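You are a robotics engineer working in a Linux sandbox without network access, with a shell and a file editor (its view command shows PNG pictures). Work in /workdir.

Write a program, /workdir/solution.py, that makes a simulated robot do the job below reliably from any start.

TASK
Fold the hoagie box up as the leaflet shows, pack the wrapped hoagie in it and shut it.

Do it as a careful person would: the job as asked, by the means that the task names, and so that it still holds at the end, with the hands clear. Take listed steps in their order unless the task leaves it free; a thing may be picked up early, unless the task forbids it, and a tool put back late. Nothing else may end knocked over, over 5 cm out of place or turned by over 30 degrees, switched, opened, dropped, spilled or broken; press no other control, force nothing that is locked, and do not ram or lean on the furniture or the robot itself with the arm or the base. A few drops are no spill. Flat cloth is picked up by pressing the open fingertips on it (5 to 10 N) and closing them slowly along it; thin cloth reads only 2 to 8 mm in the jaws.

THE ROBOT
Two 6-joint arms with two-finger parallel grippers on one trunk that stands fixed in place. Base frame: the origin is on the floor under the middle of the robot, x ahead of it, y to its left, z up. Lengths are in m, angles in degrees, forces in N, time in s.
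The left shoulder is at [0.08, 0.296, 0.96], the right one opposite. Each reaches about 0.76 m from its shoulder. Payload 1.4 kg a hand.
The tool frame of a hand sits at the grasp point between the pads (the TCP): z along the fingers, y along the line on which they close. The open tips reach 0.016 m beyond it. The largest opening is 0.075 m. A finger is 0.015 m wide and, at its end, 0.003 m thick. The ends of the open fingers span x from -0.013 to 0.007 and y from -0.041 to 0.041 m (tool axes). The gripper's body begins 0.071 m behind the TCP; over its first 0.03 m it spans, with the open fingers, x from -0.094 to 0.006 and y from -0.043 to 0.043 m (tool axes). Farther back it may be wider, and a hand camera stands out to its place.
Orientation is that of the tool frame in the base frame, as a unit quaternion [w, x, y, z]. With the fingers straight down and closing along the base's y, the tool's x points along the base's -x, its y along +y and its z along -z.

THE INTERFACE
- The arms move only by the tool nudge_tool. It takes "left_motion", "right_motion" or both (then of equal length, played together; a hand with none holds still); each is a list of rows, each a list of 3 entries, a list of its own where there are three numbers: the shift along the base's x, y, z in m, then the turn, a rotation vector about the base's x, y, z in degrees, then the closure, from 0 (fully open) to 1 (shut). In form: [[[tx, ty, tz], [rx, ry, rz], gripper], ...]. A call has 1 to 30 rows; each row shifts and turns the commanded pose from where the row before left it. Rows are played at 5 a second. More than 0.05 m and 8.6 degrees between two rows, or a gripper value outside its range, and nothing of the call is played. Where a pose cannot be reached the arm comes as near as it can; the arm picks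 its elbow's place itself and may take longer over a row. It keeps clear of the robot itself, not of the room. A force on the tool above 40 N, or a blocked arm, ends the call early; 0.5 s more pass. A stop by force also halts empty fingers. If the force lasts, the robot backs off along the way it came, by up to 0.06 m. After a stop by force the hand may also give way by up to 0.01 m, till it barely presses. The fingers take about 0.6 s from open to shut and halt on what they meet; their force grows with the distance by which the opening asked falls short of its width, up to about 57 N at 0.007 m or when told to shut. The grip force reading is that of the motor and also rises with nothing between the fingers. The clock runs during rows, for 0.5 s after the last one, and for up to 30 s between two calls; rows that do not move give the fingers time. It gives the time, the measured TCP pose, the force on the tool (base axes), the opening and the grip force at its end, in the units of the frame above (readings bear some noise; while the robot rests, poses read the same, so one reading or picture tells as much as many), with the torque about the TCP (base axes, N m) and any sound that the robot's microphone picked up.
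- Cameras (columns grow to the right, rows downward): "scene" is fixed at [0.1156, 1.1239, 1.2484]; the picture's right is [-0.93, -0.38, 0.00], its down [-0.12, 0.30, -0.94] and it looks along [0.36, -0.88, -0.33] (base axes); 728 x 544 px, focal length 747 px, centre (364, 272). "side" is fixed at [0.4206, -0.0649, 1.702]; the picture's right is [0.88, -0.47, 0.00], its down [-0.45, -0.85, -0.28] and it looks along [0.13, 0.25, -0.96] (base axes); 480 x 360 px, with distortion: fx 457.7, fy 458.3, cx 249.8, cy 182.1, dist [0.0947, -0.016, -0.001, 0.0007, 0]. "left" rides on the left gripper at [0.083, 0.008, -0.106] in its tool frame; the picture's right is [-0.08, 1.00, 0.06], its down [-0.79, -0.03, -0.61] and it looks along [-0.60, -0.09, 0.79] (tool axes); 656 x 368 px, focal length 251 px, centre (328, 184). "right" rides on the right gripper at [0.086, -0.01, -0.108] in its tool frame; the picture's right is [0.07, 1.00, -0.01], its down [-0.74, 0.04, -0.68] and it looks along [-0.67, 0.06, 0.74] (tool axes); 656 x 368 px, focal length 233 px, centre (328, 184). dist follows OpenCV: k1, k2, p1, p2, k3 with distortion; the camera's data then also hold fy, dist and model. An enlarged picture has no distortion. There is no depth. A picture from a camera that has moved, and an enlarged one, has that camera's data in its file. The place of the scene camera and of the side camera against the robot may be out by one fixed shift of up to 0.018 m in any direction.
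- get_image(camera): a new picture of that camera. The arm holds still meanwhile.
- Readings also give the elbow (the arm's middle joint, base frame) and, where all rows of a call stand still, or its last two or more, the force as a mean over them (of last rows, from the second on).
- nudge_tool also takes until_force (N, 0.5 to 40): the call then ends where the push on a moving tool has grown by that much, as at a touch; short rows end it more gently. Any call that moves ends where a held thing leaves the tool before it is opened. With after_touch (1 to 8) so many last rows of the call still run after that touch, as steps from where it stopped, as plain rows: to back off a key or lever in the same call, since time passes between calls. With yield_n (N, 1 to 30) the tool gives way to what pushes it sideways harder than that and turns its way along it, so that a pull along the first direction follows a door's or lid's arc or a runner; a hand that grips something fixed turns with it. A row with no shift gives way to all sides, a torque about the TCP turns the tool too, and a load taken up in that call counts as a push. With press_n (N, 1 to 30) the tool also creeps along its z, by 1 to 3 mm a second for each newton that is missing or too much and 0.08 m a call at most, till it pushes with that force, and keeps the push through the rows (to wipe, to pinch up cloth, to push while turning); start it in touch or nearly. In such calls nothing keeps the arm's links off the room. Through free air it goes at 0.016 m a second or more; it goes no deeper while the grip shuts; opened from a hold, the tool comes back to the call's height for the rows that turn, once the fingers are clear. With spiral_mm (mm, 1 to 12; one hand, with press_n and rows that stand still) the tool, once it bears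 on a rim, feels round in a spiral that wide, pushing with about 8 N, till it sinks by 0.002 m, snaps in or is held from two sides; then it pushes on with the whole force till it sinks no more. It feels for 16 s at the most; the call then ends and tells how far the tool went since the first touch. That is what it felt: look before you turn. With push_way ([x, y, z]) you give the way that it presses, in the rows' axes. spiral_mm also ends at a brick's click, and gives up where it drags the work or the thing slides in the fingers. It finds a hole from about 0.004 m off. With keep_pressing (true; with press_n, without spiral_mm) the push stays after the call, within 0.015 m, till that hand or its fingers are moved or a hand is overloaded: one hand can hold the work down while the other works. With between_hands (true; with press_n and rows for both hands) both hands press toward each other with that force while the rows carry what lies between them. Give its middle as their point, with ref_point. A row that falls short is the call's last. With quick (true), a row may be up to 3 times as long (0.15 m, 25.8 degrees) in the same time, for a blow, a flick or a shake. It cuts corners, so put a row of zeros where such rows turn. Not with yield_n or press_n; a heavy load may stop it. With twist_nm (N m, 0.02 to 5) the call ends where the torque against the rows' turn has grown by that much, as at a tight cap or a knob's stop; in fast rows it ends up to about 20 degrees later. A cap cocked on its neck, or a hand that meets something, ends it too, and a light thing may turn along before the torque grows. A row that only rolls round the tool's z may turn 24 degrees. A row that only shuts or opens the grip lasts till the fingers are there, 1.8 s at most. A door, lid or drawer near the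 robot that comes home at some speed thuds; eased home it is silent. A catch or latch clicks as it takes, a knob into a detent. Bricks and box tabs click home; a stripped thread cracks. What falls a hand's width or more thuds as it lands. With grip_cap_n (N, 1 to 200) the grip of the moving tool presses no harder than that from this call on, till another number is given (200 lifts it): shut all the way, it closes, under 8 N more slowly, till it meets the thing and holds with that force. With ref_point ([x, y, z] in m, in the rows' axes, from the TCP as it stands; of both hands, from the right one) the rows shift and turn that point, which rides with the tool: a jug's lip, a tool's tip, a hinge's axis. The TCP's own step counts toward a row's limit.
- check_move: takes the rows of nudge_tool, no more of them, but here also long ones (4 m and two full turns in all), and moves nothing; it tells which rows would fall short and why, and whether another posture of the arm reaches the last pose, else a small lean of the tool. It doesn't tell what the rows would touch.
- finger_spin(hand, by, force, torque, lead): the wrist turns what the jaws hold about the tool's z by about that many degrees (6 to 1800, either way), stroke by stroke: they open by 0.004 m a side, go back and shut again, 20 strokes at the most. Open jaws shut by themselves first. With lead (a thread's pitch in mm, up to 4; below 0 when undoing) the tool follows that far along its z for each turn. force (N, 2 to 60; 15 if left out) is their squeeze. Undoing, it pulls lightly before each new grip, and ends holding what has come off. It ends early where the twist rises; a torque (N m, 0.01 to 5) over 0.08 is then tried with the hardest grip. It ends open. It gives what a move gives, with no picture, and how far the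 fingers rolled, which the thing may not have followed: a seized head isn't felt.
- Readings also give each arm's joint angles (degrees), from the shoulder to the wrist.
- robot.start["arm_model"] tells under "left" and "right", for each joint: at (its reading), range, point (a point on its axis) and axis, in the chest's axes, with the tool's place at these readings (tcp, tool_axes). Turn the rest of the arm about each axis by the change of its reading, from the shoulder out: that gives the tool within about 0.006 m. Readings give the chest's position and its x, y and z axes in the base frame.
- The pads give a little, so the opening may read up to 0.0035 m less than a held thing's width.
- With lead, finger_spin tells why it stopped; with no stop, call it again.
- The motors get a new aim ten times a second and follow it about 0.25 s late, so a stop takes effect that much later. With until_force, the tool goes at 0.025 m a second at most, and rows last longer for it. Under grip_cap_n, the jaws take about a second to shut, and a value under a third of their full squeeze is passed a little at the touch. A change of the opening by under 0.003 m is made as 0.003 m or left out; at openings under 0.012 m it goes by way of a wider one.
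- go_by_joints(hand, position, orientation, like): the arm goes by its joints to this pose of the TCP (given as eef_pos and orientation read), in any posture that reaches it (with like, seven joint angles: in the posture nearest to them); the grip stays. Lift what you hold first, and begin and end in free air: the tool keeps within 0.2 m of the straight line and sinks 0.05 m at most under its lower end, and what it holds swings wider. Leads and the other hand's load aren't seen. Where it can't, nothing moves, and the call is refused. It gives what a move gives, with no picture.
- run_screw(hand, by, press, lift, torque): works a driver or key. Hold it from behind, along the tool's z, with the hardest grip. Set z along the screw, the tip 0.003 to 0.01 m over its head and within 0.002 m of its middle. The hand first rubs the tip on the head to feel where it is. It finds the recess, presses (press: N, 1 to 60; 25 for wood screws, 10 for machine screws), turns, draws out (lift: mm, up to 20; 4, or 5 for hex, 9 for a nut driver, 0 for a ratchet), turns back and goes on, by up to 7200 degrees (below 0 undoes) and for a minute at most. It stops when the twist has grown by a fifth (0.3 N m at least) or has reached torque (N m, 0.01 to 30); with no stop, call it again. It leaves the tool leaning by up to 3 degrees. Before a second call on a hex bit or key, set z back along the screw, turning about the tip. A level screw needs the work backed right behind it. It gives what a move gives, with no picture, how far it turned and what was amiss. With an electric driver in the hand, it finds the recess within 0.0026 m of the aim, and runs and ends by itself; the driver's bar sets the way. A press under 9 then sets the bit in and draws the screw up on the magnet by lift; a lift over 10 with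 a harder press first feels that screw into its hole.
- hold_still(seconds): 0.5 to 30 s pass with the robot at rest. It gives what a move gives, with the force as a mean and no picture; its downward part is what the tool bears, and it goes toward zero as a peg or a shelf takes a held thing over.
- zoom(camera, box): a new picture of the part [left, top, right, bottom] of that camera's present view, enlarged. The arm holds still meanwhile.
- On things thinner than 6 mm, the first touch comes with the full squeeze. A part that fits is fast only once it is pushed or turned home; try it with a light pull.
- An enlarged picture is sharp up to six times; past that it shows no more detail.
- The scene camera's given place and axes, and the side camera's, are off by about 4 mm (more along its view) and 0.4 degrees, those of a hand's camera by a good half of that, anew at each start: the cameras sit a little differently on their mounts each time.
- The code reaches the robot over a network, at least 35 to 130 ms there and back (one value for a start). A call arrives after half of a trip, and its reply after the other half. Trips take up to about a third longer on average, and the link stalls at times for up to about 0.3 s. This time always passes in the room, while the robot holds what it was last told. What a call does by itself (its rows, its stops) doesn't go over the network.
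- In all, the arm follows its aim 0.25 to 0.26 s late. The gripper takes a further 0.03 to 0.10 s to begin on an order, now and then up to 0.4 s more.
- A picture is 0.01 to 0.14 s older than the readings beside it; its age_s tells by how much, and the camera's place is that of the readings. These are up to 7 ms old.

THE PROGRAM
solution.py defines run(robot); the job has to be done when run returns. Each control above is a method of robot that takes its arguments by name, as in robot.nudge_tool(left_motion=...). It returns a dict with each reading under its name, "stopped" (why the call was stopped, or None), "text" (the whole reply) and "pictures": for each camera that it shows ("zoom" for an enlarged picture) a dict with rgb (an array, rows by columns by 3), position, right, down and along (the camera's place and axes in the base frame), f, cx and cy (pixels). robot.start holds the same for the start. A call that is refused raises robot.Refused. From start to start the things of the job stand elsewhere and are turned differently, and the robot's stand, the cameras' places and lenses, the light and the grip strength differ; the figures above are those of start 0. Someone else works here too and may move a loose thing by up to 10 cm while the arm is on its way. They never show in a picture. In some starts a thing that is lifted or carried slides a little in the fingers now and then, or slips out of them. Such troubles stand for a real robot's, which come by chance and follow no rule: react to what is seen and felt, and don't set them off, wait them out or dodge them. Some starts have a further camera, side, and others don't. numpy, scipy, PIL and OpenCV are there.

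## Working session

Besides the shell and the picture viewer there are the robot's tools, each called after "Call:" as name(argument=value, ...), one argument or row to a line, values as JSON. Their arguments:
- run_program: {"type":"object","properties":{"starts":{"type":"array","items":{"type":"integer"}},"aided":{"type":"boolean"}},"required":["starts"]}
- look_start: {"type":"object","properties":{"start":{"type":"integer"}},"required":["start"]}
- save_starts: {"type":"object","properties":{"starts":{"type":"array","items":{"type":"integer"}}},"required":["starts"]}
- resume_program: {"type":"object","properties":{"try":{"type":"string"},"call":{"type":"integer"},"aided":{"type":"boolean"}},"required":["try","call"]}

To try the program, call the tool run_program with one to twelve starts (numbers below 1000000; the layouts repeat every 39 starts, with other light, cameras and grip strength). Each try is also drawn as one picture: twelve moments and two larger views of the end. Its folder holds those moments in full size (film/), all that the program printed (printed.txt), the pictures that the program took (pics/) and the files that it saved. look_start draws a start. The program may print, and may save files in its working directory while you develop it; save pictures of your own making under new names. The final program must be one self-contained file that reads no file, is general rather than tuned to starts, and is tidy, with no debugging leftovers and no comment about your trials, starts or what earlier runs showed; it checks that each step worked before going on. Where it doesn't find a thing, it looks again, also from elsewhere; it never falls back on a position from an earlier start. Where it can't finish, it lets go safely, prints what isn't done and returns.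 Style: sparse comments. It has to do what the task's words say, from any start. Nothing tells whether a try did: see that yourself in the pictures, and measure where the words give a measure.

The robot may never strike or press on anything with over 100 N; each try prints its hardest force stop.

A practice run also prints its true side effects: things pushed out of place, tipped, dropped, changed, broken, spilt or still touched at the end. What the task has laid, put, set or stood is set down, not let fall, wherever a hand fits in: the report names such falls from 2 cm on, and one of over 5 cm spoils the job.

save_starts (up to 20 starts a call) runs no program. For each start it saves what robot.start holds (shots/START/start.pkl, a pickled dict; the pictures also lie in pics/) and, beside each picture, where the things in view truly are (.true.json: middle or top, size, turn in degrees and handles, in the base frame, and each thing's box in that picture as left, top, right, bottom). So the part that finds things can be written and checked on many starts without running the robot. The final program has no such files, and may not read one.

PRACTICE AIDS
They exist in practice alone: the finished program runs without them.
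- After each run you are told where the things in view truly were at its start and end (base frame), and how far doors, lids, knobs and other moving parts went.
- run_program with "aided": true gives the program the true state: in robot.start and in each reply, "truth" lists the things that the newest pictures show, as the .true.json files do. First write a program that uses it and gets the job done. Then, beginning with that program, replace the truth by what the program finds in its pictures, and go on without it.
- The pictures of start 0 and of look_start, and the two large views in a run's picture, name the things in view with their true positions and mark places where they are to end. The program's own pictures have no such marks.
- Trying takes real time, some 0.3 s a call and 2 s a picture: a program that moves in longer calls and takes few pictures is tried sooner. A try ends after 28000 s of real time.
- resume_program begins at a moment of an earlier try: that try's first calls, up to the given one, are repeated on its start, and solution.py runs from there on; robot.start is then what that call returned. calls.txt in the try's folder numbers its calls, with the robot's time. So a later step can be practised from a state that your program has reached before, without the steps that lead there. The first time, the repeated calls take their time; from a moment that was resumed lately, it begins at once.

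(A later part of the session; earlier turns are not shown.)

View /tmp/end109_0.png

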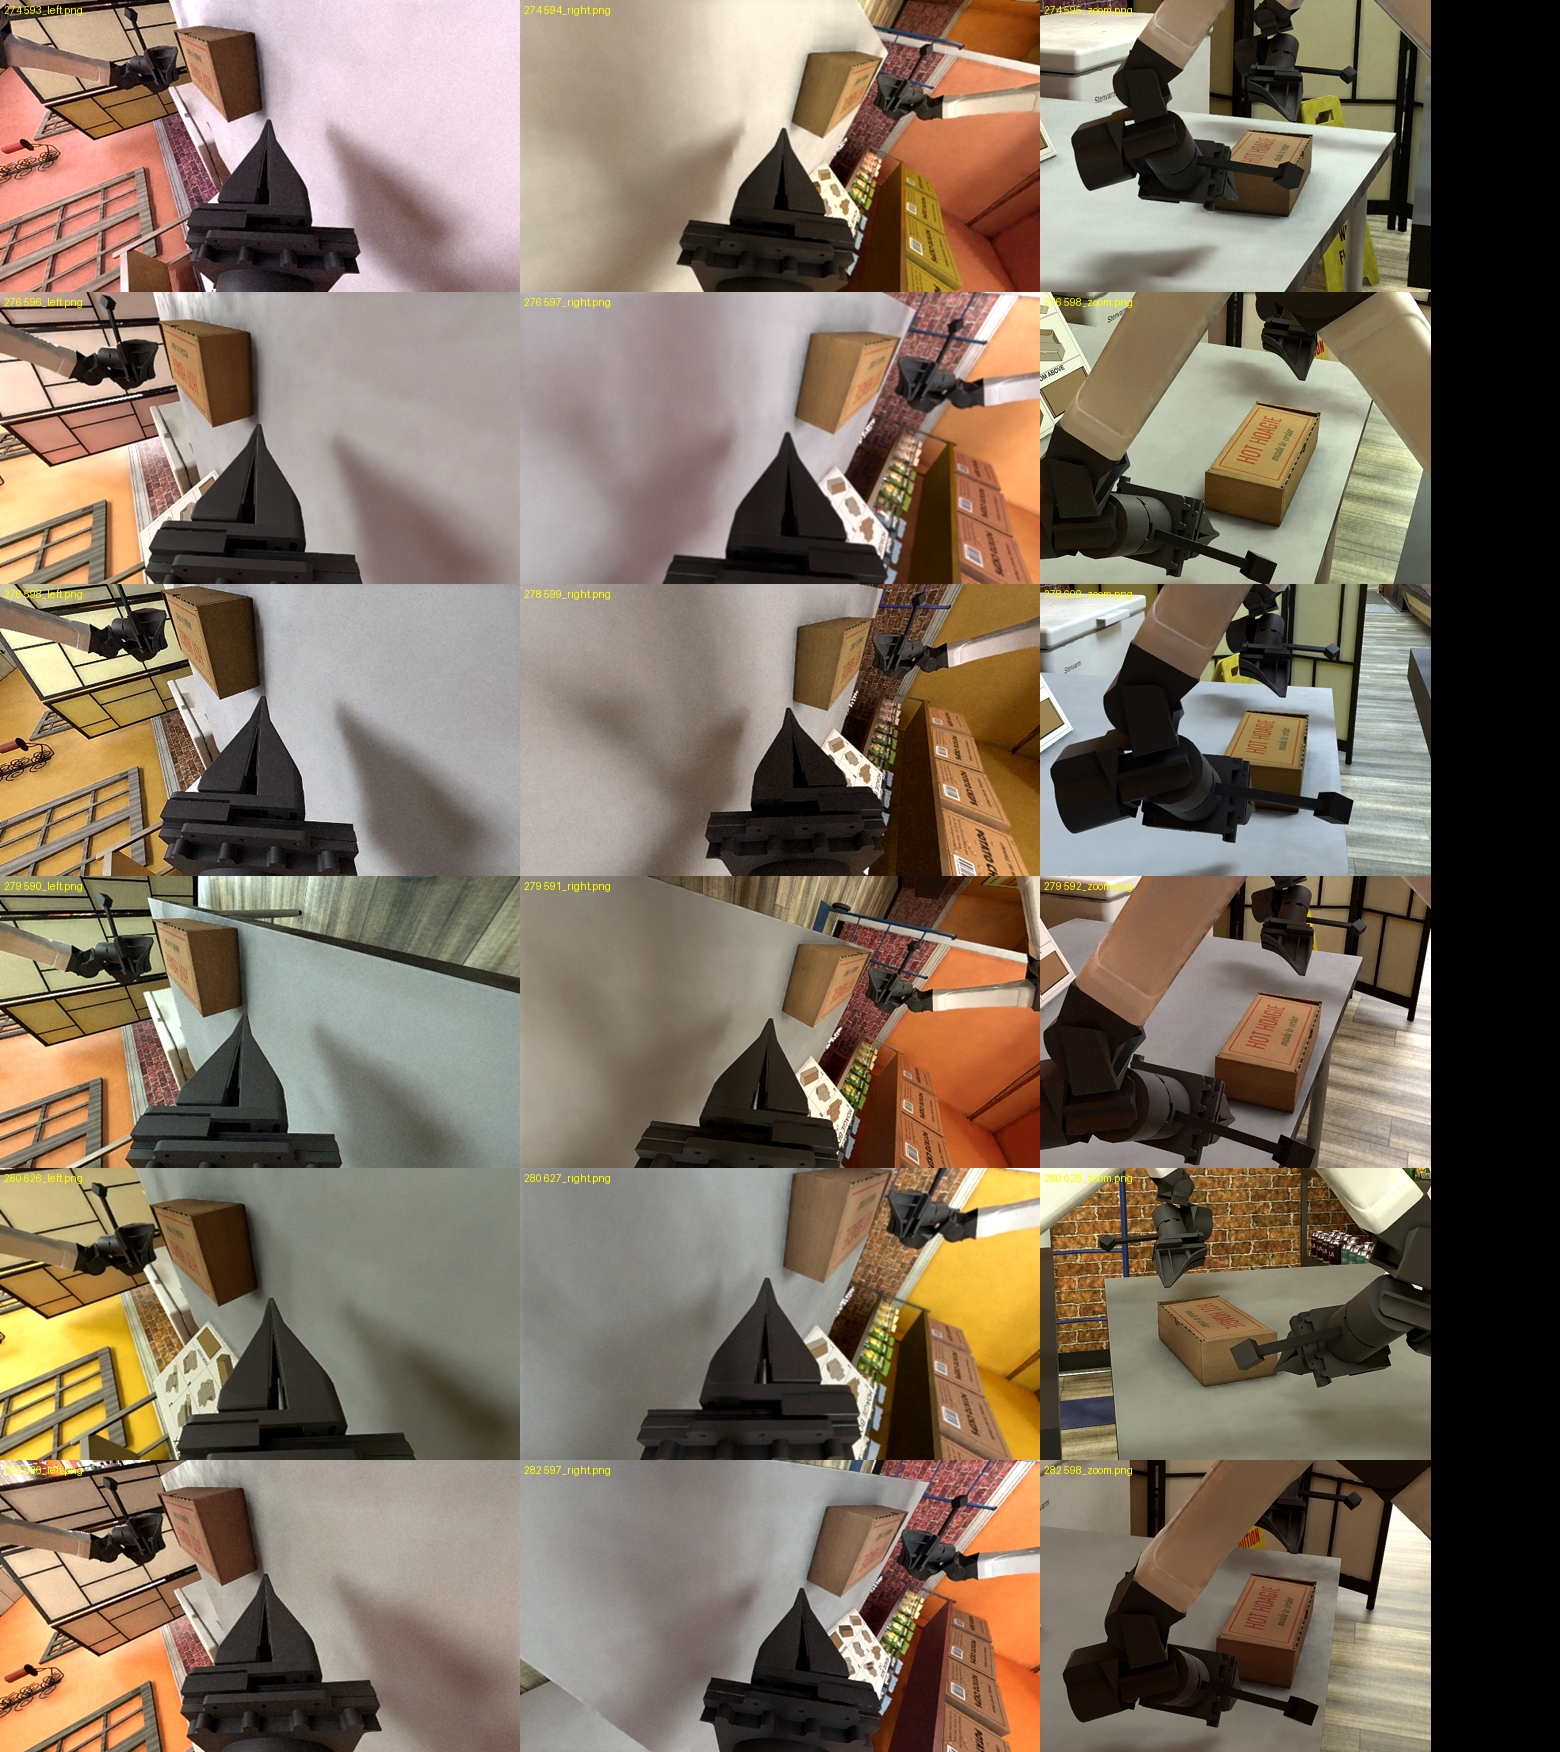

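View /tmp/end109_1.png

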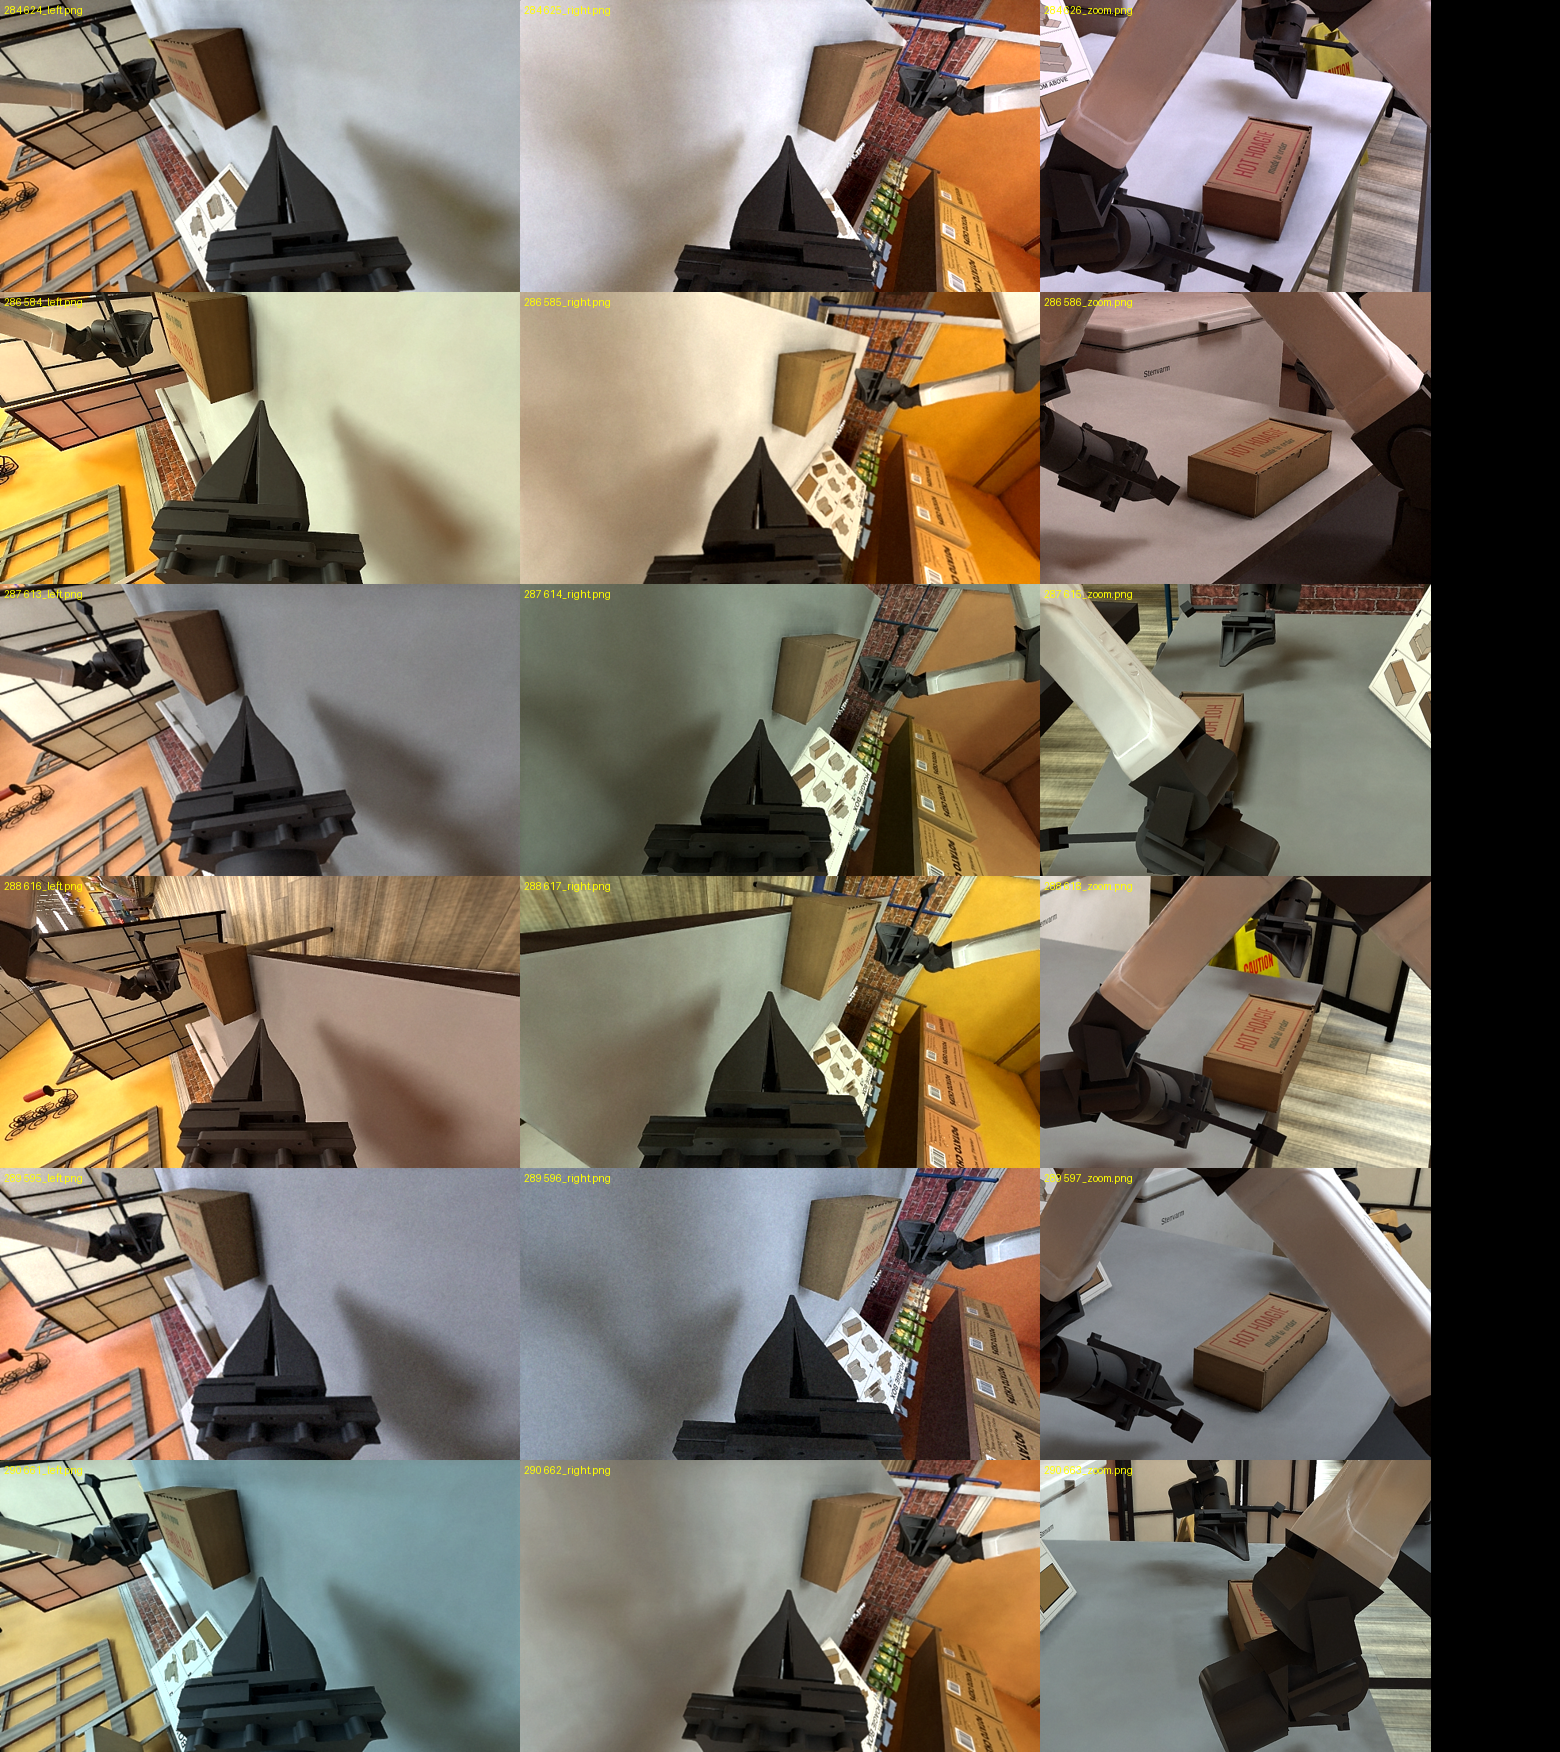

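Call:
run_program(
  starts=[292,293,294,295,297,298,299,300,301,304,305,306],
  aided=false,
)

```text
start 292: the program ran to its end; ended at 762 s after 600 calls; force stops 0; side effects: none; picture: runs/110_start292/film.png
truly, at the start (base frame, m): hoagie box middle [0.368, 0.121, 0.745], turned -70.0 degrees; wrapped hoagie middle [0.613, -0.093, 0.766], turned 7.0 degrees; hoagie box inside top [0.371, 0.122, 0.746], turned -70.0 degrees; hoagie box right front ear middle [0.337, -0.034, 0.745], turned to -0.0 degrees (shut 90.0, open 0.0); hoagie box right wall top middle [0.429, -0.049, 0.745], turned to 0.0 degrees (shut 90.0, open 0.0); hoagie box right inner wall middle [0.44, -0.08, 0.745], turned to 0.0 degrees (shut 90.0, open 0.0); hoagie box right outer wall middle [0.417, -0.017, 0.745], turned to 0.0 degrees (shut 90.0, open 0.0); hoagie box front wall middle [0.29, 0.093, 0.745], turned to -0.0 degrees (shut 90.0, open 0.0); hoagie box left front ear middle [0.245, 0.221, 0.745], turned to -0.0 degrees (shut 90.0, open 0.0); hoagie box left outer wall middle [0.318, 0.259, 0.745], turned to -0.0 degrees (shut 90.0, open 0.0); hoagie box left wall top middle [0.306, 0.291, 0.745], turned to 0.0 degrees (shut 90.0, open 0.0); hoagie box back wall middle [0.446, 0.149, 0.745], turned to -0.0 degrees (shut 90.0, open 0.0); hoagie box left back ear middle [0.398, 0.276, 0.745], turned to 0.0 degrees (shut 90.0, open 0.0); hoagie box left inner wall middle [0.295, 0.322, 0.745], turned to 0.0 degrees (shut 90.0, open 0.0); hoagie box right back ear middle [0.49, 0.021, 0.745], turned to 0.0 degrees (shut 90.0, open 0.0); hoagie box left lid wing middle [0.479, 0.296, 0.745], turned to 0.0 degrees (shut 90.0, open 0.0)
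truly, at the end (base frame, m): hoagie box middle [0.381, 0.009, 0.745], turned -86.0 degrees; wrapped hoagie middle [0.383, 0.012, 0.769], turned 93.0 degrees; hoagie box inside top [0.385, 0.009, 0.746], turned -86.0 degrees; hoagie box right wall top middle [0.389, -0.104, 0.806], turned to 80.5 degrees (shut 90.0, open 0.0); hoagie box left wall top middle [0.373, 0.121, 0.806], turned to 80.3 degrees (shut 90.0, open 0.0); hoagie box right outer wall middle [0.389, -0.107, 0.775], turned to 89.6 degrees (shut 90.0, open 0.0); hoagie box left outer wall middle [0.373, 0.125, 0.775], turned to 89.6 degrees (shut 90.0, open 0.0); hoagie box left front ear middle [0.343, 0.119, 0.774], turned to 89.5 degrees (shut 90.0, open 0.0); hoagie box right inner wall middle [0.389, -0.1, 0.777], turned to 98.8 degrees (shut 90.0, open 0.0); hoagie box left inner wall middle [0.373, 0.118, 0.777], turned to 99.0 degrees (shut 90.0, open 0.0); hoagie box right lid wing middle [0.39, -0.093, 0.781], turned to 95.5 degrees (shut 90.0, open 0.0); hoagie box left lid wing middle [0.375, 0.112, 0.781], turned to 94.0 degrees (shut 90.0, open 0.0); hoagie box right back ear middle [0.418, -0.101, 0.773], turned to 89.5 degrees (shut 90.0, open 0.0); hoagie box lid middle [0.381, 0.009, 0.803], turned to 91.5 degrees (shut 90.0, open 0.0); hoagie box front wall middle [0.328, 0.005, 0.775], turned to 89.3 degrees (shut 90.0, open 0.0); hoagie box tuck flap middle [0.331, 0.005, 0.774], turned to 88.1 degrees (shut 90.0, open 0.0)
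truly, parts that move: hoagie box right front ear turns from 90 (shut) to 0 (open) degrees: -0 at the start, -0 to 148.3 on the way, 89.5 at the end; hoagie box right wall top turns from 90 (shut) to 0 (open) degrees: 0 at the start, -0.9 to 98 on the way, 80.5 at the end; hoagie box right inner wall turns from 90 (shut) to 0 (open) degrees: 0 at the start, 0 to 109.1 on the way, 98.8 at the end; hoagie box right outer wall turns from 90 (shut) to 0 (open) degrees: 0 at the start, -5.2 to 89.9 on the way, 89.6 at the end; hoagie box front wall turns from 90 (shut) to 0 (open) degrees: -0 at the start, -6.9 to 108.2 on the way, 89.3 at the end; hoagie box left front ear turns from 90 (shut) to 0 (open) degrees: -0 at the start, -0 to 150.3 on the way, 89.5 at the end; hoagie box left outer wall turns from 90 (shut) to 0 (open) degrees: -0 at the start, -5.4 to 90 on the way, 89.6 at the end; hoagie box left wall top turns from 90 (shut) to 0 (open) degrees: 0 at the start, -1.2 to 91.3 on the way, 80.3 at the end
The box is folded, packed and shut.

start 293: the program ran to its end; ended at 684 s after 547 calls; force stops 0; side effects: none; picture: runs/110_start293/film.png
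truly, at the start (base frame, m): hoagie box middle [0.459, 0.083, 0.743], turned -98.0 degrees; wrapped hoagie middle [0.659, -0.16, 0.764], turned 31.0 degrees; hoagie box inside top [0.463, 0.082, 0.745], turned -98.0 degrees; hoagie box front wall middle [0.377, 0.094, 0.743], turned to -0.0 degrees (shut 90.0, open 0.0); hoagie box left front ear middle [0.396, 0.228, 0.743], turned to -0.0 degrees (shut 90.0, open 0.0); hoagie box right front ear middle [0.36, -0.041, 0.743], turned to -0.0 degrees (shut 90.0, open 0.0); hoagie box left outer wall middle [0.478, 0.228, 0.743], turned to -0.0 degrees (shut 90.0, open 0.0); hoagie box left wall top middle [0.483, 0.261, 0.743], turned to 0.0 degrees (shut 90.0, open 0.0); hoagie box right outer wall middle [0.439, -0.063, 0.743], turned to 0.0 degrees (shut 90.0, open 0.0); hoagie box back wall middle [0.541, 0.071, 0.743], turned to -0.0 degrees (shut 90.0, open 0.0); hoagie box left inner wall middle [0.487, 0.294, 0.743], turned to 0.0 degrees (shut 90.0, open 0.0); hoagie box right wall top middle [0.435, -0.096, 0.743], turned to 0.0 degrees (shut 90.0, open 0.0); hoagie box left back ear middle [0.558, 0.206, 0.743], turned to 0.0 degrees (shut 90.0, open 0.0); hoagie box right inner wall middle [0.43, -0.129, 0.743], turned to 0.0 degrees (shut 90.0, open 0.0); hoagie box right back ear middle [0.521, -0.063, 0.743], turned to 0.0 degrees (shut 90.0, open 0.0); hoagie box lid middle [0.622, 0.06, 0.743], turned to -0.0 degrees (shut 90.0, open 0.0)
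truly, at the end (base frame, m): hoagie box middle [0.385, -0.005, 0.743], turned -87.0 degrees; wrapped hoagie middle [0.383, -0.007, 0.767], turned 91.0 degrees; hoagie box inside top [0.389, -0.005, 0.745], turned -87.0 degrees; hoagie box left wall top middle [0.378, 0.107, 0.805], turned to 80.6 degrees (shut 90.0, open 0.0); hoagie box right wall top middle [0.392, -0.118, 0.805], turned to 80.5 degrees (shut 90.0, open 0.0); hoagie box left outer wall middle [0.378, 0.11, 0.774], turned to 89.6 degrees (shut 90.0, open 0.0); hoagie box left front ear middle [0.349, 0.105, 0.773], turned to 89.5 degrees (shut 90.0, open 0.0); hoagie box right outer wall middle [0.392, -0.121, 0.774], turned to 89.6 degrees (shut 90.0, open 0.0); hoagie box right front ear middle [0.362, -0.12, 0.773], turned to 89.5 degrees (shut 90.0, open 0.0); hoagie box left inner wall middle [0.379, 0.103, 0.775], turned to 98.6 degrees (shut 90.0, open 0.0); hoagie box right inner wall middle [0.391, -0.114, 0.775], turned to 98.8 degrees (shut 90.0, open 0.0); hoagie box left lid wing middle [0.38, 0.097, 0.78], turned to 95.0 degrees (shut 90.0, open 0.0); hoagie box right lid wing middle [0.392, -0.107, 0.78], turned to 96.1 degrees (shut 90.0, open 0.0); hoagie box left back ear middle [0.407, 0.109, 0.772], turned to 89.5 degrees (shut 90.0, open 0.0); hoagie box right back ear middle [0.42, -0.116, 0.772], turned to 89.5 degrees (shut 90.0, open 0.0); hoagie box lid middle [0.385, -0.005, 0.802], turned to 91.5 degrees (shut 90.0, open 0.0)
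truly, parts that move: hoagie box front wall turns from 90 (shut) to 0 (open) degrees: -0 at the start, -7.7 to 107.3 on the way, 89.3 at the end; hoagie box left front ear turns from 90 (shut) to 0 (open) degrees: -0 at the start, -0 to 147.1 on the way, 89.5 at the end; hoagie box right front ear turns from 90 (shut) to 0 (open) degrees: -0 at the start, -0 to 145.9 on the way, 89.5 at the end; hoagie box left outer wall turns from 90 (shut) to 0 (open) degrees: -0 at the start, -6.1 to 90.1 on the way, 89.6 at the end; hoagie box left wall top turns from 90 (shut) to 0 (open) degrees: 0 at the start, -1.9 to 86.7 on the way, 80.6 at the end; hoagie box right outer wall turns from 90 (shut) to 0 (open) degrees: 0 at the start, -4.4 to 90 on the way, 89.6 at the end; hoagie box back wall turns from 90 (shut) to 0 (open) degrees: -0 at the start, -0.7 to 160.6 on the way, 91.1 at the end; hoagie box left inner wall turns from 90 (shut) to 0 (open) degrees: 0 at the start, 0 to 109.6 on the way, 98.6 at the end
The box is folded, packed and shut.

start 294: the program ran to its end; ended at 628 s after 604 calls; force stops 0; side effects: none; picture: runs/110_start294/film.png
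truly, at the start (base frame, m): hoagie box middle [0.353, 0.072, 0.736], turned -82.0 degrees; wrapped hoagie middle [0.535, -0.188, 0.757], turned -20.0 degrees; hoagie box inside top [0.357, 0.073, 0.737], turned -82.0 degrees; hoagie box left outer wall middle [0.332, 0.217, 0.736], turned to -0.0 degrees (shut 90.0, open 0.0); hoagie box left wall top middle [0.327, 0.251, 0.736], turned to 0.0 degrees (shut 90.0, open 0.0); hoagie box left back ear middle [0.415, 0.218, 0.736], turned to 0.0 degrees (shut 90.0, open 0.0); hoagie box left inner wall middle [0.323, 0.284, 0.736], turned to 0.0 degrees (shut 90.0, open 0.0); hoagie box left front ear middle [0.253, 0.195, 0.736], turned to -0.0 degrees (shut 90.0, open 0.0); hoagie box back wall middle [0.435, 0.084, 0.736], turned to -0.0 degrees (shut 90.0, open 0.0); hoagie box left lid wing middle [0.498, 0.221, 0.736], turned to 0.0 degrees (shut 90.0, open 0.0); hoagie box front wall middle [0.271, 0.06, 0.736], turned to -0.0 degrees (shut 90.0, open 0.0); hoagie box lid middle [0.516, 0.096, 0.736], turned to -0.0 degrees (shut 90.0, open 0.0); hoagie box tuck flap middle [0.593, 0.107, 0.736], turned to -0.0 degrees (shut 90.0, open 0.0); hoagie box right back ear middle [0.453, -0.05, 0.736], turned to 0.0 degrees (shut 90.0, open 0.0); hoagie box right outer wall middle [0.374, -0.073, 0.736], turned to 0.0 degrees (shut 90.0, open 0.0); hoagie box right front ear middle [0.292, -0.074, 0.736], turned to -0.0 degrees (shut 90.0, open 0.0)
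truly, at the end (base frame, m): hoagie box middle [0.402, 0.043, 0.736], turned -79.0 degrees; wrapped hoagie middle [0.401, 0.038, 0.76], turned 100.0 degrees; hoagie box inside top [0.406, 0.043, 0.737], turned -79.0 degrees; hoagie box left lid wing middle [0.441, 0.18, 0.846], turned to 1.5 degrees (shut 90.0, open 0.0); hoagie box left wall top middle [0.38, 0.153, 0.797], turned to 80.3 degrees (shut 90.0, open 0.0); hoagie box right wall top middle [0.424, -0.068, 0.797], turned to 80.3 degrees (shut 90.0, open 0.0); hoagie box right lid wing middle [0.491, -0.069, 0.846], turned to 0.0 degrees (shut 90.0, open 0.0); hoagie box left outer wall middle [0.38, 0.156, 0.767], turned to 89.6 degrees (shut 90.0, open 0.0); hoagie box left front ear middle [0.351, 0.147, 0.765], turned to 89.5 degrees (shut 90.0, open 0.0); hoagie box left inner wall middle [0.381, 0.149, 0.768], turned to 99.0 degrees (shut 90.0, open 0.0); hoagie box right front ear middle [0.395, -0.074, 0.765], turned to 89.5 degrees (shut 90.0, open 0.0); hoagie box right outer wall middle [0.425, -0.071, 0.767], turned to 89.6 degrees (shut 90.0, open 0.0); hoagie box left back ear middle [0.409, 0.159, 0.765], turned to 89.5 degrees (shut 90.0, open 0.0); hoagie box right inner wall middle [0.423, -0.064, 0.768], turned to 98.9 degrees (shut 90.0, open 0.0); hoagie box right back ear middle [0.453, -0.062, 0.765], turned to 89.5 degrees (shut 90.0, open 0.0); hoagie box lid middle [0.467, 0.055, 0.846], turned to -14.1 degrees (shut 90.0, open 0.0)
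truly, parts that move: hoagie box left outer wall turns from 90 (shut) to 0 (open) degrees: -0 at the start, -7.1 to 90.3 on the way, 89.6 at the end; hoagie box left wall top turns from 90 (shut) to 0 (open) degrees: 0 at the start, -4.9 to 85.8 on the way, 80.3 at the end; hoagie box left back ear turns from 90 (shut) to 0 (open) degrees: 0 at the start, -76.3 to 143.4 on the way, 89.5 at the end; hoagie box left inner wall turns from 90 (shut) to 0 (open) degrees: 0 at the start, -1.8 to 108.1 on the way, 99 at the end; hoagie box left front ear turns from 90 (shut) to 0 (open) degrees: -0 at the start, -0 to 152.5 on the way, 89.5 at the end; hoagie box back wall turns from 90 (shut) to 0 (open) degrees: -0 at the start, -0.4 to 160.4 on the way, 89.6 at the end; hoagie box left lid wing turns from 90 (shut) to 0 (open) degrees: 0 at the start, -13 to 50.2 on the way, 1.5 at the end; hoagie box front wall turns from 90 (shut) to 0 (open) degrees: -0 at the start, -5.1 to 108.1 on the way, 89.3 at the end
Stopped, as the hoagie could not be grasped. Not done: packing the hoagie, folding the wings, folding the tuck flap, shutting the lid.

start 295: the program ran to its end; ended at 786 s after 632 calls; force stops 0; side effects: none; picture: runs/110_start295/film.png
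truly, at the start (base frame, m): hoagie box middle [0.462, 0.051, 0.75], turned -89.0 degrees; wrapped hoagie middle [0.68, -0.133, 0.771], turned 28.0 degrees; hoagie box inside top [0.466, 0.051, 0.751], turned -89.0 degrees; hoagie box left front ear middle [0.378, 0.185, 0.75], turned to -0.0 degrees (shut 90.0, open 0.0); hoagie box front wall middle [0.379, 0.049, 0.75], turned to -0.0 degrees (shut 90.0, open 0.0); hoagie box left outer wall middle [0.46, 0.197, 0.75], turned to -0.0 degrees (shut 90.0, open 0.0); hoagie box left wall top middle [0.459, 0.231, 0.75], turned to 0.0 degrees (shut 90.0, open 0.0); hoagie box left inner wall middle [0.459, 0.264, 0.75], turned to 0.0 degrees (shut 90.0, open 0.0); hoagie box right front ear middle [0.382, -0.086, 0.75], turned to -0.0 degrees (shut 90.0, open 0.0); hoagie box left back ear middle [0.541, 0.187, 0.75], turned to 0.0 degrees (shut 90.0, open 0.0); hoagie box back wall middle [0.545, 0.052, 0.75], turned to -0.0 degrees (shut 90.0, open 0.0); hoagie box right outer wall middle [0.464, -0.096, 0.75], turned to 0.0 degrees (shut 90.0, open 0.0); hoagie box right wall top middle [0.465, -0.13, 0.75], turned to 0.0 degrees (shut 90.0, open 0.0); hoagie box left lid wing middle [0.624, 0.18, 0.75], turned to 0.0 degrees (shut 90.0, open 0.0); hoagie box right back ear middle [0.546, -0.084, 0.75], turned to 0.0 degrees (shut 90.0, open 0.0); hoagie box lid middle [0.626, 0.053, 0.75], turned to -0.0 degrees (shut 90.0, open 0.0)
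truly, at the end (base frame, m): hoagie box middle [0.392, -0.009, 0.75], turned -93.0 degrees; wrapped hoagie middle [0.396, -0.005, 0.774], turned 86.0 degrees; hoagie box inside top [0.396, -0.009, 0.751], turned -93.0 degrees; hoagie box left wall top middle [0.399, 0.103, 0.812], turned to 80.5 degrees (shut 90.0, open 0.0); hoagie box right wall top middle [0.386, -0.122, 0.812], turned to 80.8 degrees (shut 90.0, open 0.0); hoagie box left outer wall middle [0.399, 0.107, 0.781], turned to 89.6 degrees (shut 90.0, open 0.0); hoagie box right outer wall middle [0.386, -0.125, 0.781], turned to 89.6 degrees (shut 90.0, open 0.0); hoagie box left front ear middle [0.369, 0.105, 0.779], turned to 89.5 degrees (shut 90.0, open 0.0); hoagie box right front ear middle [0.356, -0.12, 0.779], turned to 89.5 degrees (shut 90.0, open 0.0); hoagie box left inner wall middle [0.399, 0.1, 0.782], turned to 98.7 degrees (shut 90.0, open 0.0); hoagie box right inner wall middle [0.386, -0.118, 0.782], turned to 98.5 degrees (shut 90.0, open 0.0); hoagie box left lid wing middle [0.4, 0.092, 0.787], turned to 97.6 degrees (shut 90.0, open 0.0); hoagie box right lid wing middle [0.388, -0.111, 0.786], turned to 96.7 degrees (shut 90.0, open 0.0); hoagie box right back ear middle [0.415, -0.123, 0.779], turned to 89.5 degrees (shut 90.0, open 0.0); hoagie box left back ear middle [0.428, 0.102, 0.779], turned to 89.5 degrees (shut 90.0, open 0.0); hoagie box lid middle [0.393, -0.009, 0.809], turned to 91.5 degrees (shut 90.0, open 0.0)
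truly, parts that move: hoagie box left front ear turns from 90 (shut) to 0 (open) degrees: -0 at the start, -0 to 143.5 on the way, 89.5 at the end; hoagie box front wall turns from 90 (shut) to 0 (open) degrees: -0 at the start, -7.6 to 107.8 on the way, 89.3 at the end; hoagie box left outer wall turns from 90 (shut) to 0 (open) degrees: -0 at the start, -5.9 to 90.3 on the way, 89.6 at the end; hoagie box left wall top turns from 90 (shut) to 0 (open) degrees: 0 at the start, -2.1 to 97.8 on the way, 80.5 at the end; hoagie box left inner wall turns from 90 (shut) to 0 (open) degrees: 0 at the start, 0 to 109.8 on the way, 98.7 at the end; hoagie box right front ear turns from 90 (shut) to 0 (open) degrees: -0 at the start, -0 to 154.2 on the way, 89.5 at the end; hoagie box left back ear turns from 90 (shut) to 0 (open) degrees: 0 at the start, -77.4 to 147.8 on the way, 89.5 at the end; hoagie box back wall turns from 90 (shut) to 0 (open) degrees: -0 at the start, -0.6 to 160.7 on the way, 91.1 at the end
The box is folded, packed and shut.

start 297: the program ran to its end; ended at 743 s after 583 calls; force stops 0; side effects: none; picture: runs/110_start297/film.png
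truly, at the start (base frame, m): hoagie box middle [0.432, 0.239, 0.739], turned -97.0 degrees; wrapped hoagie middle [0.584, -0.005, 0.76], turned -1.0 degrees; hoagie box inside top [0.436, 0.239, 0.74], turned -97.0 degrees; hoagie box front wall middle [0.35, 0.25, 0.739], turned to -0.0 degrees (shut 90.0, open 0.0); hoagie box left front ear middle [0.369, 0.384, 0.739], turned to -0.0 degrees (shut 90.0, open 0.0); hoagie box left outer wall middle [0.451, 0.384, 0.739], turned to -0.0 degrees (shut 90.0, open 0.0); hoagie box left wall top middle [0.455, 0.418, 0.739], turned to 0.0 degrees (shut 90.0, open 0.0); hoagie box right front ear middle [0.334, 0.115, 0.739], turned to -0.0 degrees (shut 90.0, open 0.0); hoagie box left inner wall middle [0.46, 0.451, 0.739], turned to 0.0 degrees (shut 90.0, open 0.0); hoagie box back wall middle [0.515, 0.228, 0.739], turned to -0.0 degrees (shut 90.0, open 0.0); hoagie box left back ear middle [0.53, 0.363, 0.739], turned to 0.0 degrees (shut 90.0, open 0.0); hoagie box right outer wall middle [0.413, 0.094, 0.739], turned to 0.0 degrees (shut 90.0, open 0.0); hoagie box right wall top middle [0.409, 0.06, 0.739], turned to 0.0 degrees (shut 90.0, open 0.0); hoagie box right back ear middle [0.495, 0.094, 0.739], turned to 0.0 degrees (shut 90.0, open 0.0); hoagie box right inner wall middle [0.405, 0.027, 0.739], turned to 0.0 degrees (shut 90.0, open 0.0); hoagie box lid middle [0.595, 0.218, 0.739], turned to -0.0 degrees (shut 90.0, open 0.0)
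truly, at the end (base frame, m): hoagie box middle [0.376, 0.013, 0.739], turned -88.0 degrees; wrapped hoagie middle [0.379, 0.014, 0.763], turned 91.0 degrees; hoagie box inside top [0.38, 0.013, 0.74], turned -88.0 degrees; hoagie box left wall top middle [0.372, 0.126, 0.8], turned to 82.6 degrees (shut 90.0, open 0.0); hoagie box right wall top middle [0.381, -0.1, 0.8], turned to 80.4 degrees (shut 90.0, open 0.0); hoagie box left outer wall middle [0.372, 0.129, 0.769], turned to 89.6 degrees (shut 90.0, open 0.0); hoagie box right outer wall middle [0.381, -0.103, 0.769], turned to 89.6 degrees (shut 90.0, open 0.0); hoagie box left front ear middle [0.342, 0.124, 0.768], turned to 89.5 degrees (shut 90.0, open 0.0); hoagie box right front ear middle [0.351, -0.101, 0.768], turned to 89.5 degrees (shut 90.0, open 0.0); hoagie box left inner wall middle [0.372, 0.122, 0.771], turned to 96.7 degrees (shut 90.0, open 0.0); hoagie box right inner wall middle [0.381, -0.096, 0.771], turned to 98.8 degrees (shut 90.0, open 0.0); hoagie box left lid wing middle [0.374, 0.114, 0.775], turned to 97.7 degrees (shut 90.0, open 0.0); hoagie box right lid wing middle [0.382, -0.089, 0.775], turned to 96.4 degrees (shut 90.0, open 0.0); hoagie box left back ear middle [0.401, 0.127, 0.767], turned to 89.5 degrees (shut 90.0, open 0.0); hoagie box right back ear middle [0.41, -0.098, 0.767], turned to 89.5 degrees (shut 90.0, open 0.0); hoagie box lid middle [0.377, 0.013, 0.797], turned to 91.5 degrees (shut 90.0, open 0.0)
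truly, parts that move: hoagie box front wall turns from 90 (shut) to 0 (open) degrees: -0 at the start, -8 to 106.5 on the way, 89.3 at the end; hoagie box left front ear turns from 90 (shut) to 0 (open) degrees: -0 at the start, -0 to 146.2 on the way, 89.5 at the end; hoagie box left outer wall turns from 90 (shut) to 0 (open) degrees: -0 at the start, -3.7 to 90.4 on the way, 89.6 at the end; hoagie box left wall top turns from 90 (shut) to 0 (open) degrees: 0 at the start, -2.8 to 96.7 on the way, 82.6 at the end; hoagie box right front ear turns from 90 (shut) to 0 (open) degrees: -0 at the start, -0 to 149.9 on the way, 89.5 at the end; hoagie box left inner wall turns from 90 (shut) to 0 (open) degrees: 0 at the start, 0 to 110.2 on the way, 96.7 at the end; hoagie box back wall turns from 90 (shut) to 0 (open) degrees: -0 at the start, -0.5 to 160.7 on the way, 91.1 at the end; hoagie box left back ear turns from 90 (shut) to 0 (open) degrees: 0 at the start, -76.5 to 140.7 on the way, 89.5 at the end
The box is folded, packed and shut.

start 298: the program ran to its end; ended at 674 s after 542 calls; force stops 0; side effects: none; picture: runs/110_start298/film.png
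truly, at the start (base frame, m): hoagie box middle [0.437, 0.144, 0.737], turned -91.0 degrees; wrapped hoagie middle [0.618, -0.092, 0.758], turned -17.0 degrees; hoagie box inside top [0.441, 0.144, 0.739], turned -91.0 degrees; hoagie box left front ear middle [0.357, 0.281, 0.737], turned to -0.0 degrees (shut 90.0, open 0.0); hoagie box left outer wall middle [0.439, 0.291, 0.737], turned to -0.0 degrees (shut 90.0, open 0.0); hoagie box left wall top middle [0.439, 0.325, 0.737], turned to 0.0 degrees (shut 90.0, open 0.0); hoagie box front wall middle [0.354, 0.145, 0.737], turned to -0.0 degrees (shut 90.0, open 0.0); hoagie box left inner wall middle [0.44, 0.358, 0.737], turned to 0.0 degrees (shut 90.0, open 0.0); hoagie box left back ear middle [0.52, 0.279, 0.737], turned to 0.0 degrees (shut 90.0, open 0.0); hoagie box back wall middle [0.52, 0.143, 0.737], turned to -0.0 degrees (shut 90.0, open 0.0); hoagie box left lid wing middle [0.603, 0.269, 0.737], turned to 0.0 degrees (shut 90.0, open 0.0); hoagie box right front ear middle [0.354, 0.01, 0.737], turned to -0.0 degrees (shut 90.0, open 0.0); hoagie box lid middle [0.602, 0.142, 0.737], turned to -0.0 degrees (shut 90.0, open 0.0); hoagie box right outer wall middle [0.436, -0.002, 0.737], turned to 0.0 degrees (shut 90.0, open 0.0); hoagie box right back ear middle [0.517, 0.008, 0.737], turned to 0.0 degrees (shut 90.0, open 0.0); hoagie box right wall top middle [0.435, -0.036, 0.737], turned to 0.0 degrees (shut 90.0, open 0.0)
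truly, at the end (base frame, m): hoagie box middle [0.39, 0.004, 0.737], turned -89.0 degrees; wrapped hoagie middle [0.389, 0.004, 0.761], turned 89.0 degrees; hoagie box inside top [0.394, 0.004, 0.739], turned -89.0 degrees; hoagie box left wall top middle [0.387, 0.116, 0.799], turned to 80.3 degrees (shut 90.0, open 0.0); hoagie box right wall top middle [0.392, -0.109, 0.799], turned to 80.5 degrees (shut 90.0, open 0.0); hoagie box left outer wall middle [0.387, 0.119, 0.768], turned to 89.6 degrees (shut 90.0, open 0.0); hoagie box left front ear middle [0.358, 0.115, 0.767], turned to 89.5 degrees (shut 90.0, open 0.0); hoagie box right outer wall middle [0.392, -0.112, 0.768], turned to 89.6 degrees (shut 90.0, open 0.0); hoagie box right front ear middle [0.362, -0.11, 0.767], turned to 89.5 degrees (shut 90.0, open 0.0); hoagie box left inner wall middle [0.387, 0.112, 0.769], turned to 99.0 degrees (shut 90.0, open 0.0); hoagie box right inner wall middle [0.392, -0.105, 0.769], turned to 98.7 degrees (shut 90.0, open 0.0); hoagie box left lid wing middle [0.389, 0.106, 0.774], turned to 94.9 degrees (shut 90.0, open 0.0); hoagie box right lid wing middle [0.393, -0.099, 0.774], turned to 95.1 degrees (shut 90.0, open 0.0); hoagie box left back ear middle [0.416, 0.117, 0.766], turned to 89.5 degrees (shut 90.0, open 0.0); hoagie box right back ear middle [0.421, -0.108, 0.766], turned to 89.5 degrees (shut 90.0, open 0.0); hoagie box lid middle [0.39, 0.004, 0.796], turned to 91.5 degrees (shut 90.0, open 0.0)
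truly, parts that move: hoagie box left front ear turns from 90 (shut) to 0 (open) degrees: -0 at the start, -0 to 147.6 on the way, 89.5 at the end; hoagie box left outer wall turns from 90 (shut) to 0 (open) degrees: -0 at the start, -9.2 to 90.2 on the way, 89.6 at the end; hoagie box left wall top turns from 90 (shut) to 0 (open) degrees: 0 at the start, -0.4 to 85 on the way, 80.3 at the end; hoagie box front wall turns from 90 (shut) to 0 (open) degrees: -0 at the start, -7.6 to 106.7 on the way, 89.3 at the end; hoagie box left inner wall turns from 90 (shut) to 0 (open) degrees: 0 at the start, 0 to 110.9 on the way, 99 at the end; hoagie box left back ear turns from 90 (shut) to 0 (open) degrees: 0 at the start, -76.7 to 142.1 on the way, 89.5 at the end; hoagie box back wall turns from 90 (shut) to 0 (open) degrees: -0 at the start, -0.5 to 160.6 on the way, 91.1 at the end; hoagie box left lid wing turns from 90 (shut) to 0 (open) degrees: 0 at the start, -13.2 to 164.2 on the way, 94.9 at the end
The box is folded, packed and shut.

start 299: the program ran to its end; ended at 725 s after 567 calls; force stops 0; side effects: none; picture: runs/110_start299/film.png
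truly, at the start (base frame, m): hoagie box middle [0.451, 0.248, 0.742], turned -75.0 degrees; wrapped hoagie middle [0.669, 0.035, 0.763], turned 28.0 degrees; hoagie box inside top [0.455, 0.249, 0.743], turned -75.0 degrees; hoagie box front wall middle [0.371, 0.226, 0.742], turned to -0.0 degrees (shut 90.0, open 0.0); hoagie box left front ear middle [0.337, 0.357, 0.742], turned to -0.0 degrees (shut 90.0, open 0.0); hoagie box left outer wall middle [0.413, 0.389, 0.742], turned to -0.0 degrees (shut 90.0, open 0.0); hoagie box right front ear middle [0.408, 0.096, 0.742], turned to -0.0 degrees (shut 90.0, open 0.0); hoagie box left wall top middle [0.404, 0.422, 0.742], turned to 0.0 degrees (shut 90.0, open 0.0); hoagie box left inner wall middle [0.396, 0.454, 0.742], turned to 0.0 degrees (shut 90.0, open 0.0); hoagie box back wall middle [0.532, 0.269, 0.742], turned to -0.0 degrees (shut 90.0, open 0.0); hoagie box right outer wall middle [0.49, 0.106, 0.742], turned to 0.0 degrees (shut 90.0, open 0.0); hoagie box left back ear middle [0.495, 0.4, 0.742], turned to 0.0 degrees (shut 90.0, open 0.0); hoagie box right wall top middle [0.498, 0.073, 0.742], turned to 0.0 degrees (shut 90.0, open 0.0); hoagie box right back ear middle [0.565, 0.138, 0.742], turned to 0.0 degrees (shut 90.0, open 0.0); hoagie box right inner wall middle [0.507, 0.041, 0.742], turned to 0.0 degrees (shut 90.0, open 0.0); hoagie box lid middle [0.61, 0.29, 0.742], turned to -0.0 degrees (shut 90.0, open 0.0)
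truly, at the end (base frame, m): hoagie box middle [0.404, 0.004, 0.742], turned -87.0 degrees; wrapped hoagie middle [0.406, 0.008, 0.766], turned 91.0 degrees; hoagie box inside top [0.408, 0.004, 0.743], turned -87.0 degrees; hoagie box right wall top middle [0.409, -0.109, 0.803], turned to 80.8 degrees (shut 90.0, open 0.0); hoagie box left wall top middle [0.398, 0.116, 0.803], turned to 80.8 degrees (shut 90.0, open 0.0); hoagie box right outer wall middle [0.41, -0.112, 0.772], turned to 89.6 degrees (shut 90.0, open 0.0); hoagie box right front ear middle [0.38, -0.11, 0.771], turned to 89.5 degrees (shut 90.0, open 0.0); hoagie box left outer wall middle [0.398, 0.12, 0.772], turned to 89.6 degrees (shut 90.0, open 0.0); hoagie box right inner wall middle [0.409, -0.105, 0.774], turned to 98.5 degrees (shut 90.0, open 0.0); hoagie box left front ear middle [0.368, 0.115, 0.771], turned to 89.5 degrees (shut 90.0, open 0.0); hoagie box right lid wing middle [0.41, -0.1, 0.778], turned to 91.2 degrees (shut 90.0, open 0.0); hoagie box left inner wall middle [0.398, 0.112, 0.774], turned to 98.4 degrees (shut 90.0, open 0.0); hoagie box left lid wing middle [0.4, 0.105, 0.778], turned to 98.5 degrees (shut 90.0, open 0.0); hoagie box right back ear middle [0.438, -0.107, 0.77], turned to 89.5 degrees (shut 90.0, open 0.0); hoagie box left back ear middle [0.427, 0.118, 0.77], turned to 89.5 degrees (shut 90.0, open 0.0); hoagie box lid middle [0.404, 0.004, 0.8], turned to 91.5 degrees (shut 90.0, open 0.0)
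truly, parts that move: hoagie box front wall turns from 90 (shut) to 0 (open) degrees: -0 at the start, -7.3 to 108 on the way, 89.3 at the end; hoagie box left front ear turns from 90 (shut) to 0 (open) degrees: -0 at the start, -0 to 145.4 on the way, 89.5 at the end; hoagie box left outer wall turns from 90 (shut) to 0 (open) degrees: -0 at the start, -5.3 to 90.3 on the way, 89.6 at the end; hoagie box right front ear turns from 90 (shut) to 0 (open) degrees: -0 at the start, -0 to 146.1 on the way, 89.5 at the end; hoagie box left wall top turns from 90 (shut) to 0 (open) degrees: 0 at the start, -0.4 to 94.1 on the way, 80.8 at the end; hoagie box left inner wall turns from 90 (shut) to 0 (open) degrees: 0 at the start, 0 to 109.5 on the way, 98.4 at the end; hoagie box back wall turns from 90 (shut) to 0 (open) degrees: -0 at the start, -0.4 to 160.7 on the way, 91.1 at the end; hoagie box right outer wall turns from 90 (shut) to 0 (open) degrees: 0 at the start, -6.1 to 90.3 on the way, 89.6 at the end
The box is folded, packed and shut.

start 300: the program ran to its end; ended at 710 s after 554 calls; force stops 0; side effects: none; picture: runs/110_start300/film.png
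truly, at the start (base frame, m): hoagie box middle [0.378, 0.136, 0.747], turned -104.0 degrees; wrapped hoagie middle [0.544, -0.124, 0.768], turned -41.0 degrees; hoagie box inside top [0.382, 0.135, 0.749], turned -104.0 degrees; hoagie box front wall middle [0.298, 0.156, 0.747], turned to -0.0 degrees (shut 90.0, open 0.0); hoagie box left front ear middle [0.332, 0.287, 0.747], turned to -0.0 degrees (shut 90.0, open 0.0); hoagie box right front ear middle [0.267, 0.024, 0.747], turned to -0.0 degrees (shut 90.0, open 0.0); hoagie box left outer wall middle [0.413, 0.278, 0.747], turned to -0.0 degrees (shut 90.0, open 0.0); hoagie box back wall middle [0.459, 0.116, 0.747], turned to -0.0 degrees (shut 90.0, open 0.0); hoagie box right outer wall middle [0.343, -0.006, 0.747], turned to 0.0 degrees (shut 90.0, open 0.0); hoagie box left wall top middle [0.421, 0.311, 0.747], turned to 0.0 degrees (shut 90.0, open 0.0); hoagie box right wall top middle [0.335, -0.039, 0.747], turned to 0.0 degrees (shut 90.0, open 0.0); hoagie box left back ear middle [0.49, 0.248, 0.747], turned to 0.0 degrees (shut 90.0, open 0.0); hoagie box right back ear middle [0.425, -0.015, 0.747], turned to 0.0 degrees (shut 90.0, open 0.0); hoagie box left inner wall middle [0.429, 0.344, 0.747], turned to 0.0 degrees (shut 90.0, open 0.0); hoagie box right inner wall middle [0.327, -0.071, 0.747], turned to 0.0 degrees (shut 90.0, open 0.0); hoagie box lid middle [0.538, 0.097, 0.747], turned to -0.0 degrees (shut 90.0, open 0.0)
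truly, at the end (base frame, m): hoagie box middle [0.391, -0.007, 0.747], turned -86.0 degrees; wrapped hoagie middle [0.392, -0.003, 0.771], turned 92.0 degrees; hoagie box inside top [0.395, -0.007, 0.749], turned -86.0 degrees; hoagie box right wall top middle [0.398, -0.119, 0.809], turned to 80.4 degrees (shut 90.0, open 0.0); hoagie box left wall top middle [0.384, 0.106, 0.809], turned to 80.3 degrees (shut 90.0, open 0.0); hoagie box right outer wall middle [0.398, -0.123, 0.778], turned to 89.6 degrees (shut 90.0, open 0.0); hoagie box right front ear middle [0.368, -0.121, 0.777], turned to 89.5 degrees (shut 90.0, open 0.0); hoagie box left outer wall middle [0.384, 0.109, 0.778], turned to 89.6 degrees (shut 90.0, open 0.0); hoagie box left front ear middle [0.354, 0.104, 0.777], turned to 89.5 degrees (shut 90.0, open 0.0); hoagie box right inner wall middle [0.398, -0.116, 0.779], turned to 98.8 degrees (shut 90.0, open 0.0); hoagie box left inner wall middle [0.384, 0.102, 0.779], turned to 98.9 degrees (shut 90.0, open 0.0); hoagie box right lid wing middle [0.399, -0.109, 0.784], turned to 96.4 degrees (shut 90.0, open 0.0); hoagie box left lid wing middle [0.386, 0.094, 0.784], turned to 97.6 degrees (shut 90.0, open 0.0); hoagie box right back ear middle [0.427, -0.118, 0.776], turned to 89.5 degrees (shut 90.0, open 0.0); hoagie box left back ear middle [0.413, 0.107, 0.776], turned to 89.5 degrees (shut 90.0, open 0.0); hoagie box lid middle [0.392, -0.007, 0.806], turned to 91.5 degrees (shut 90.0, open 0.0)
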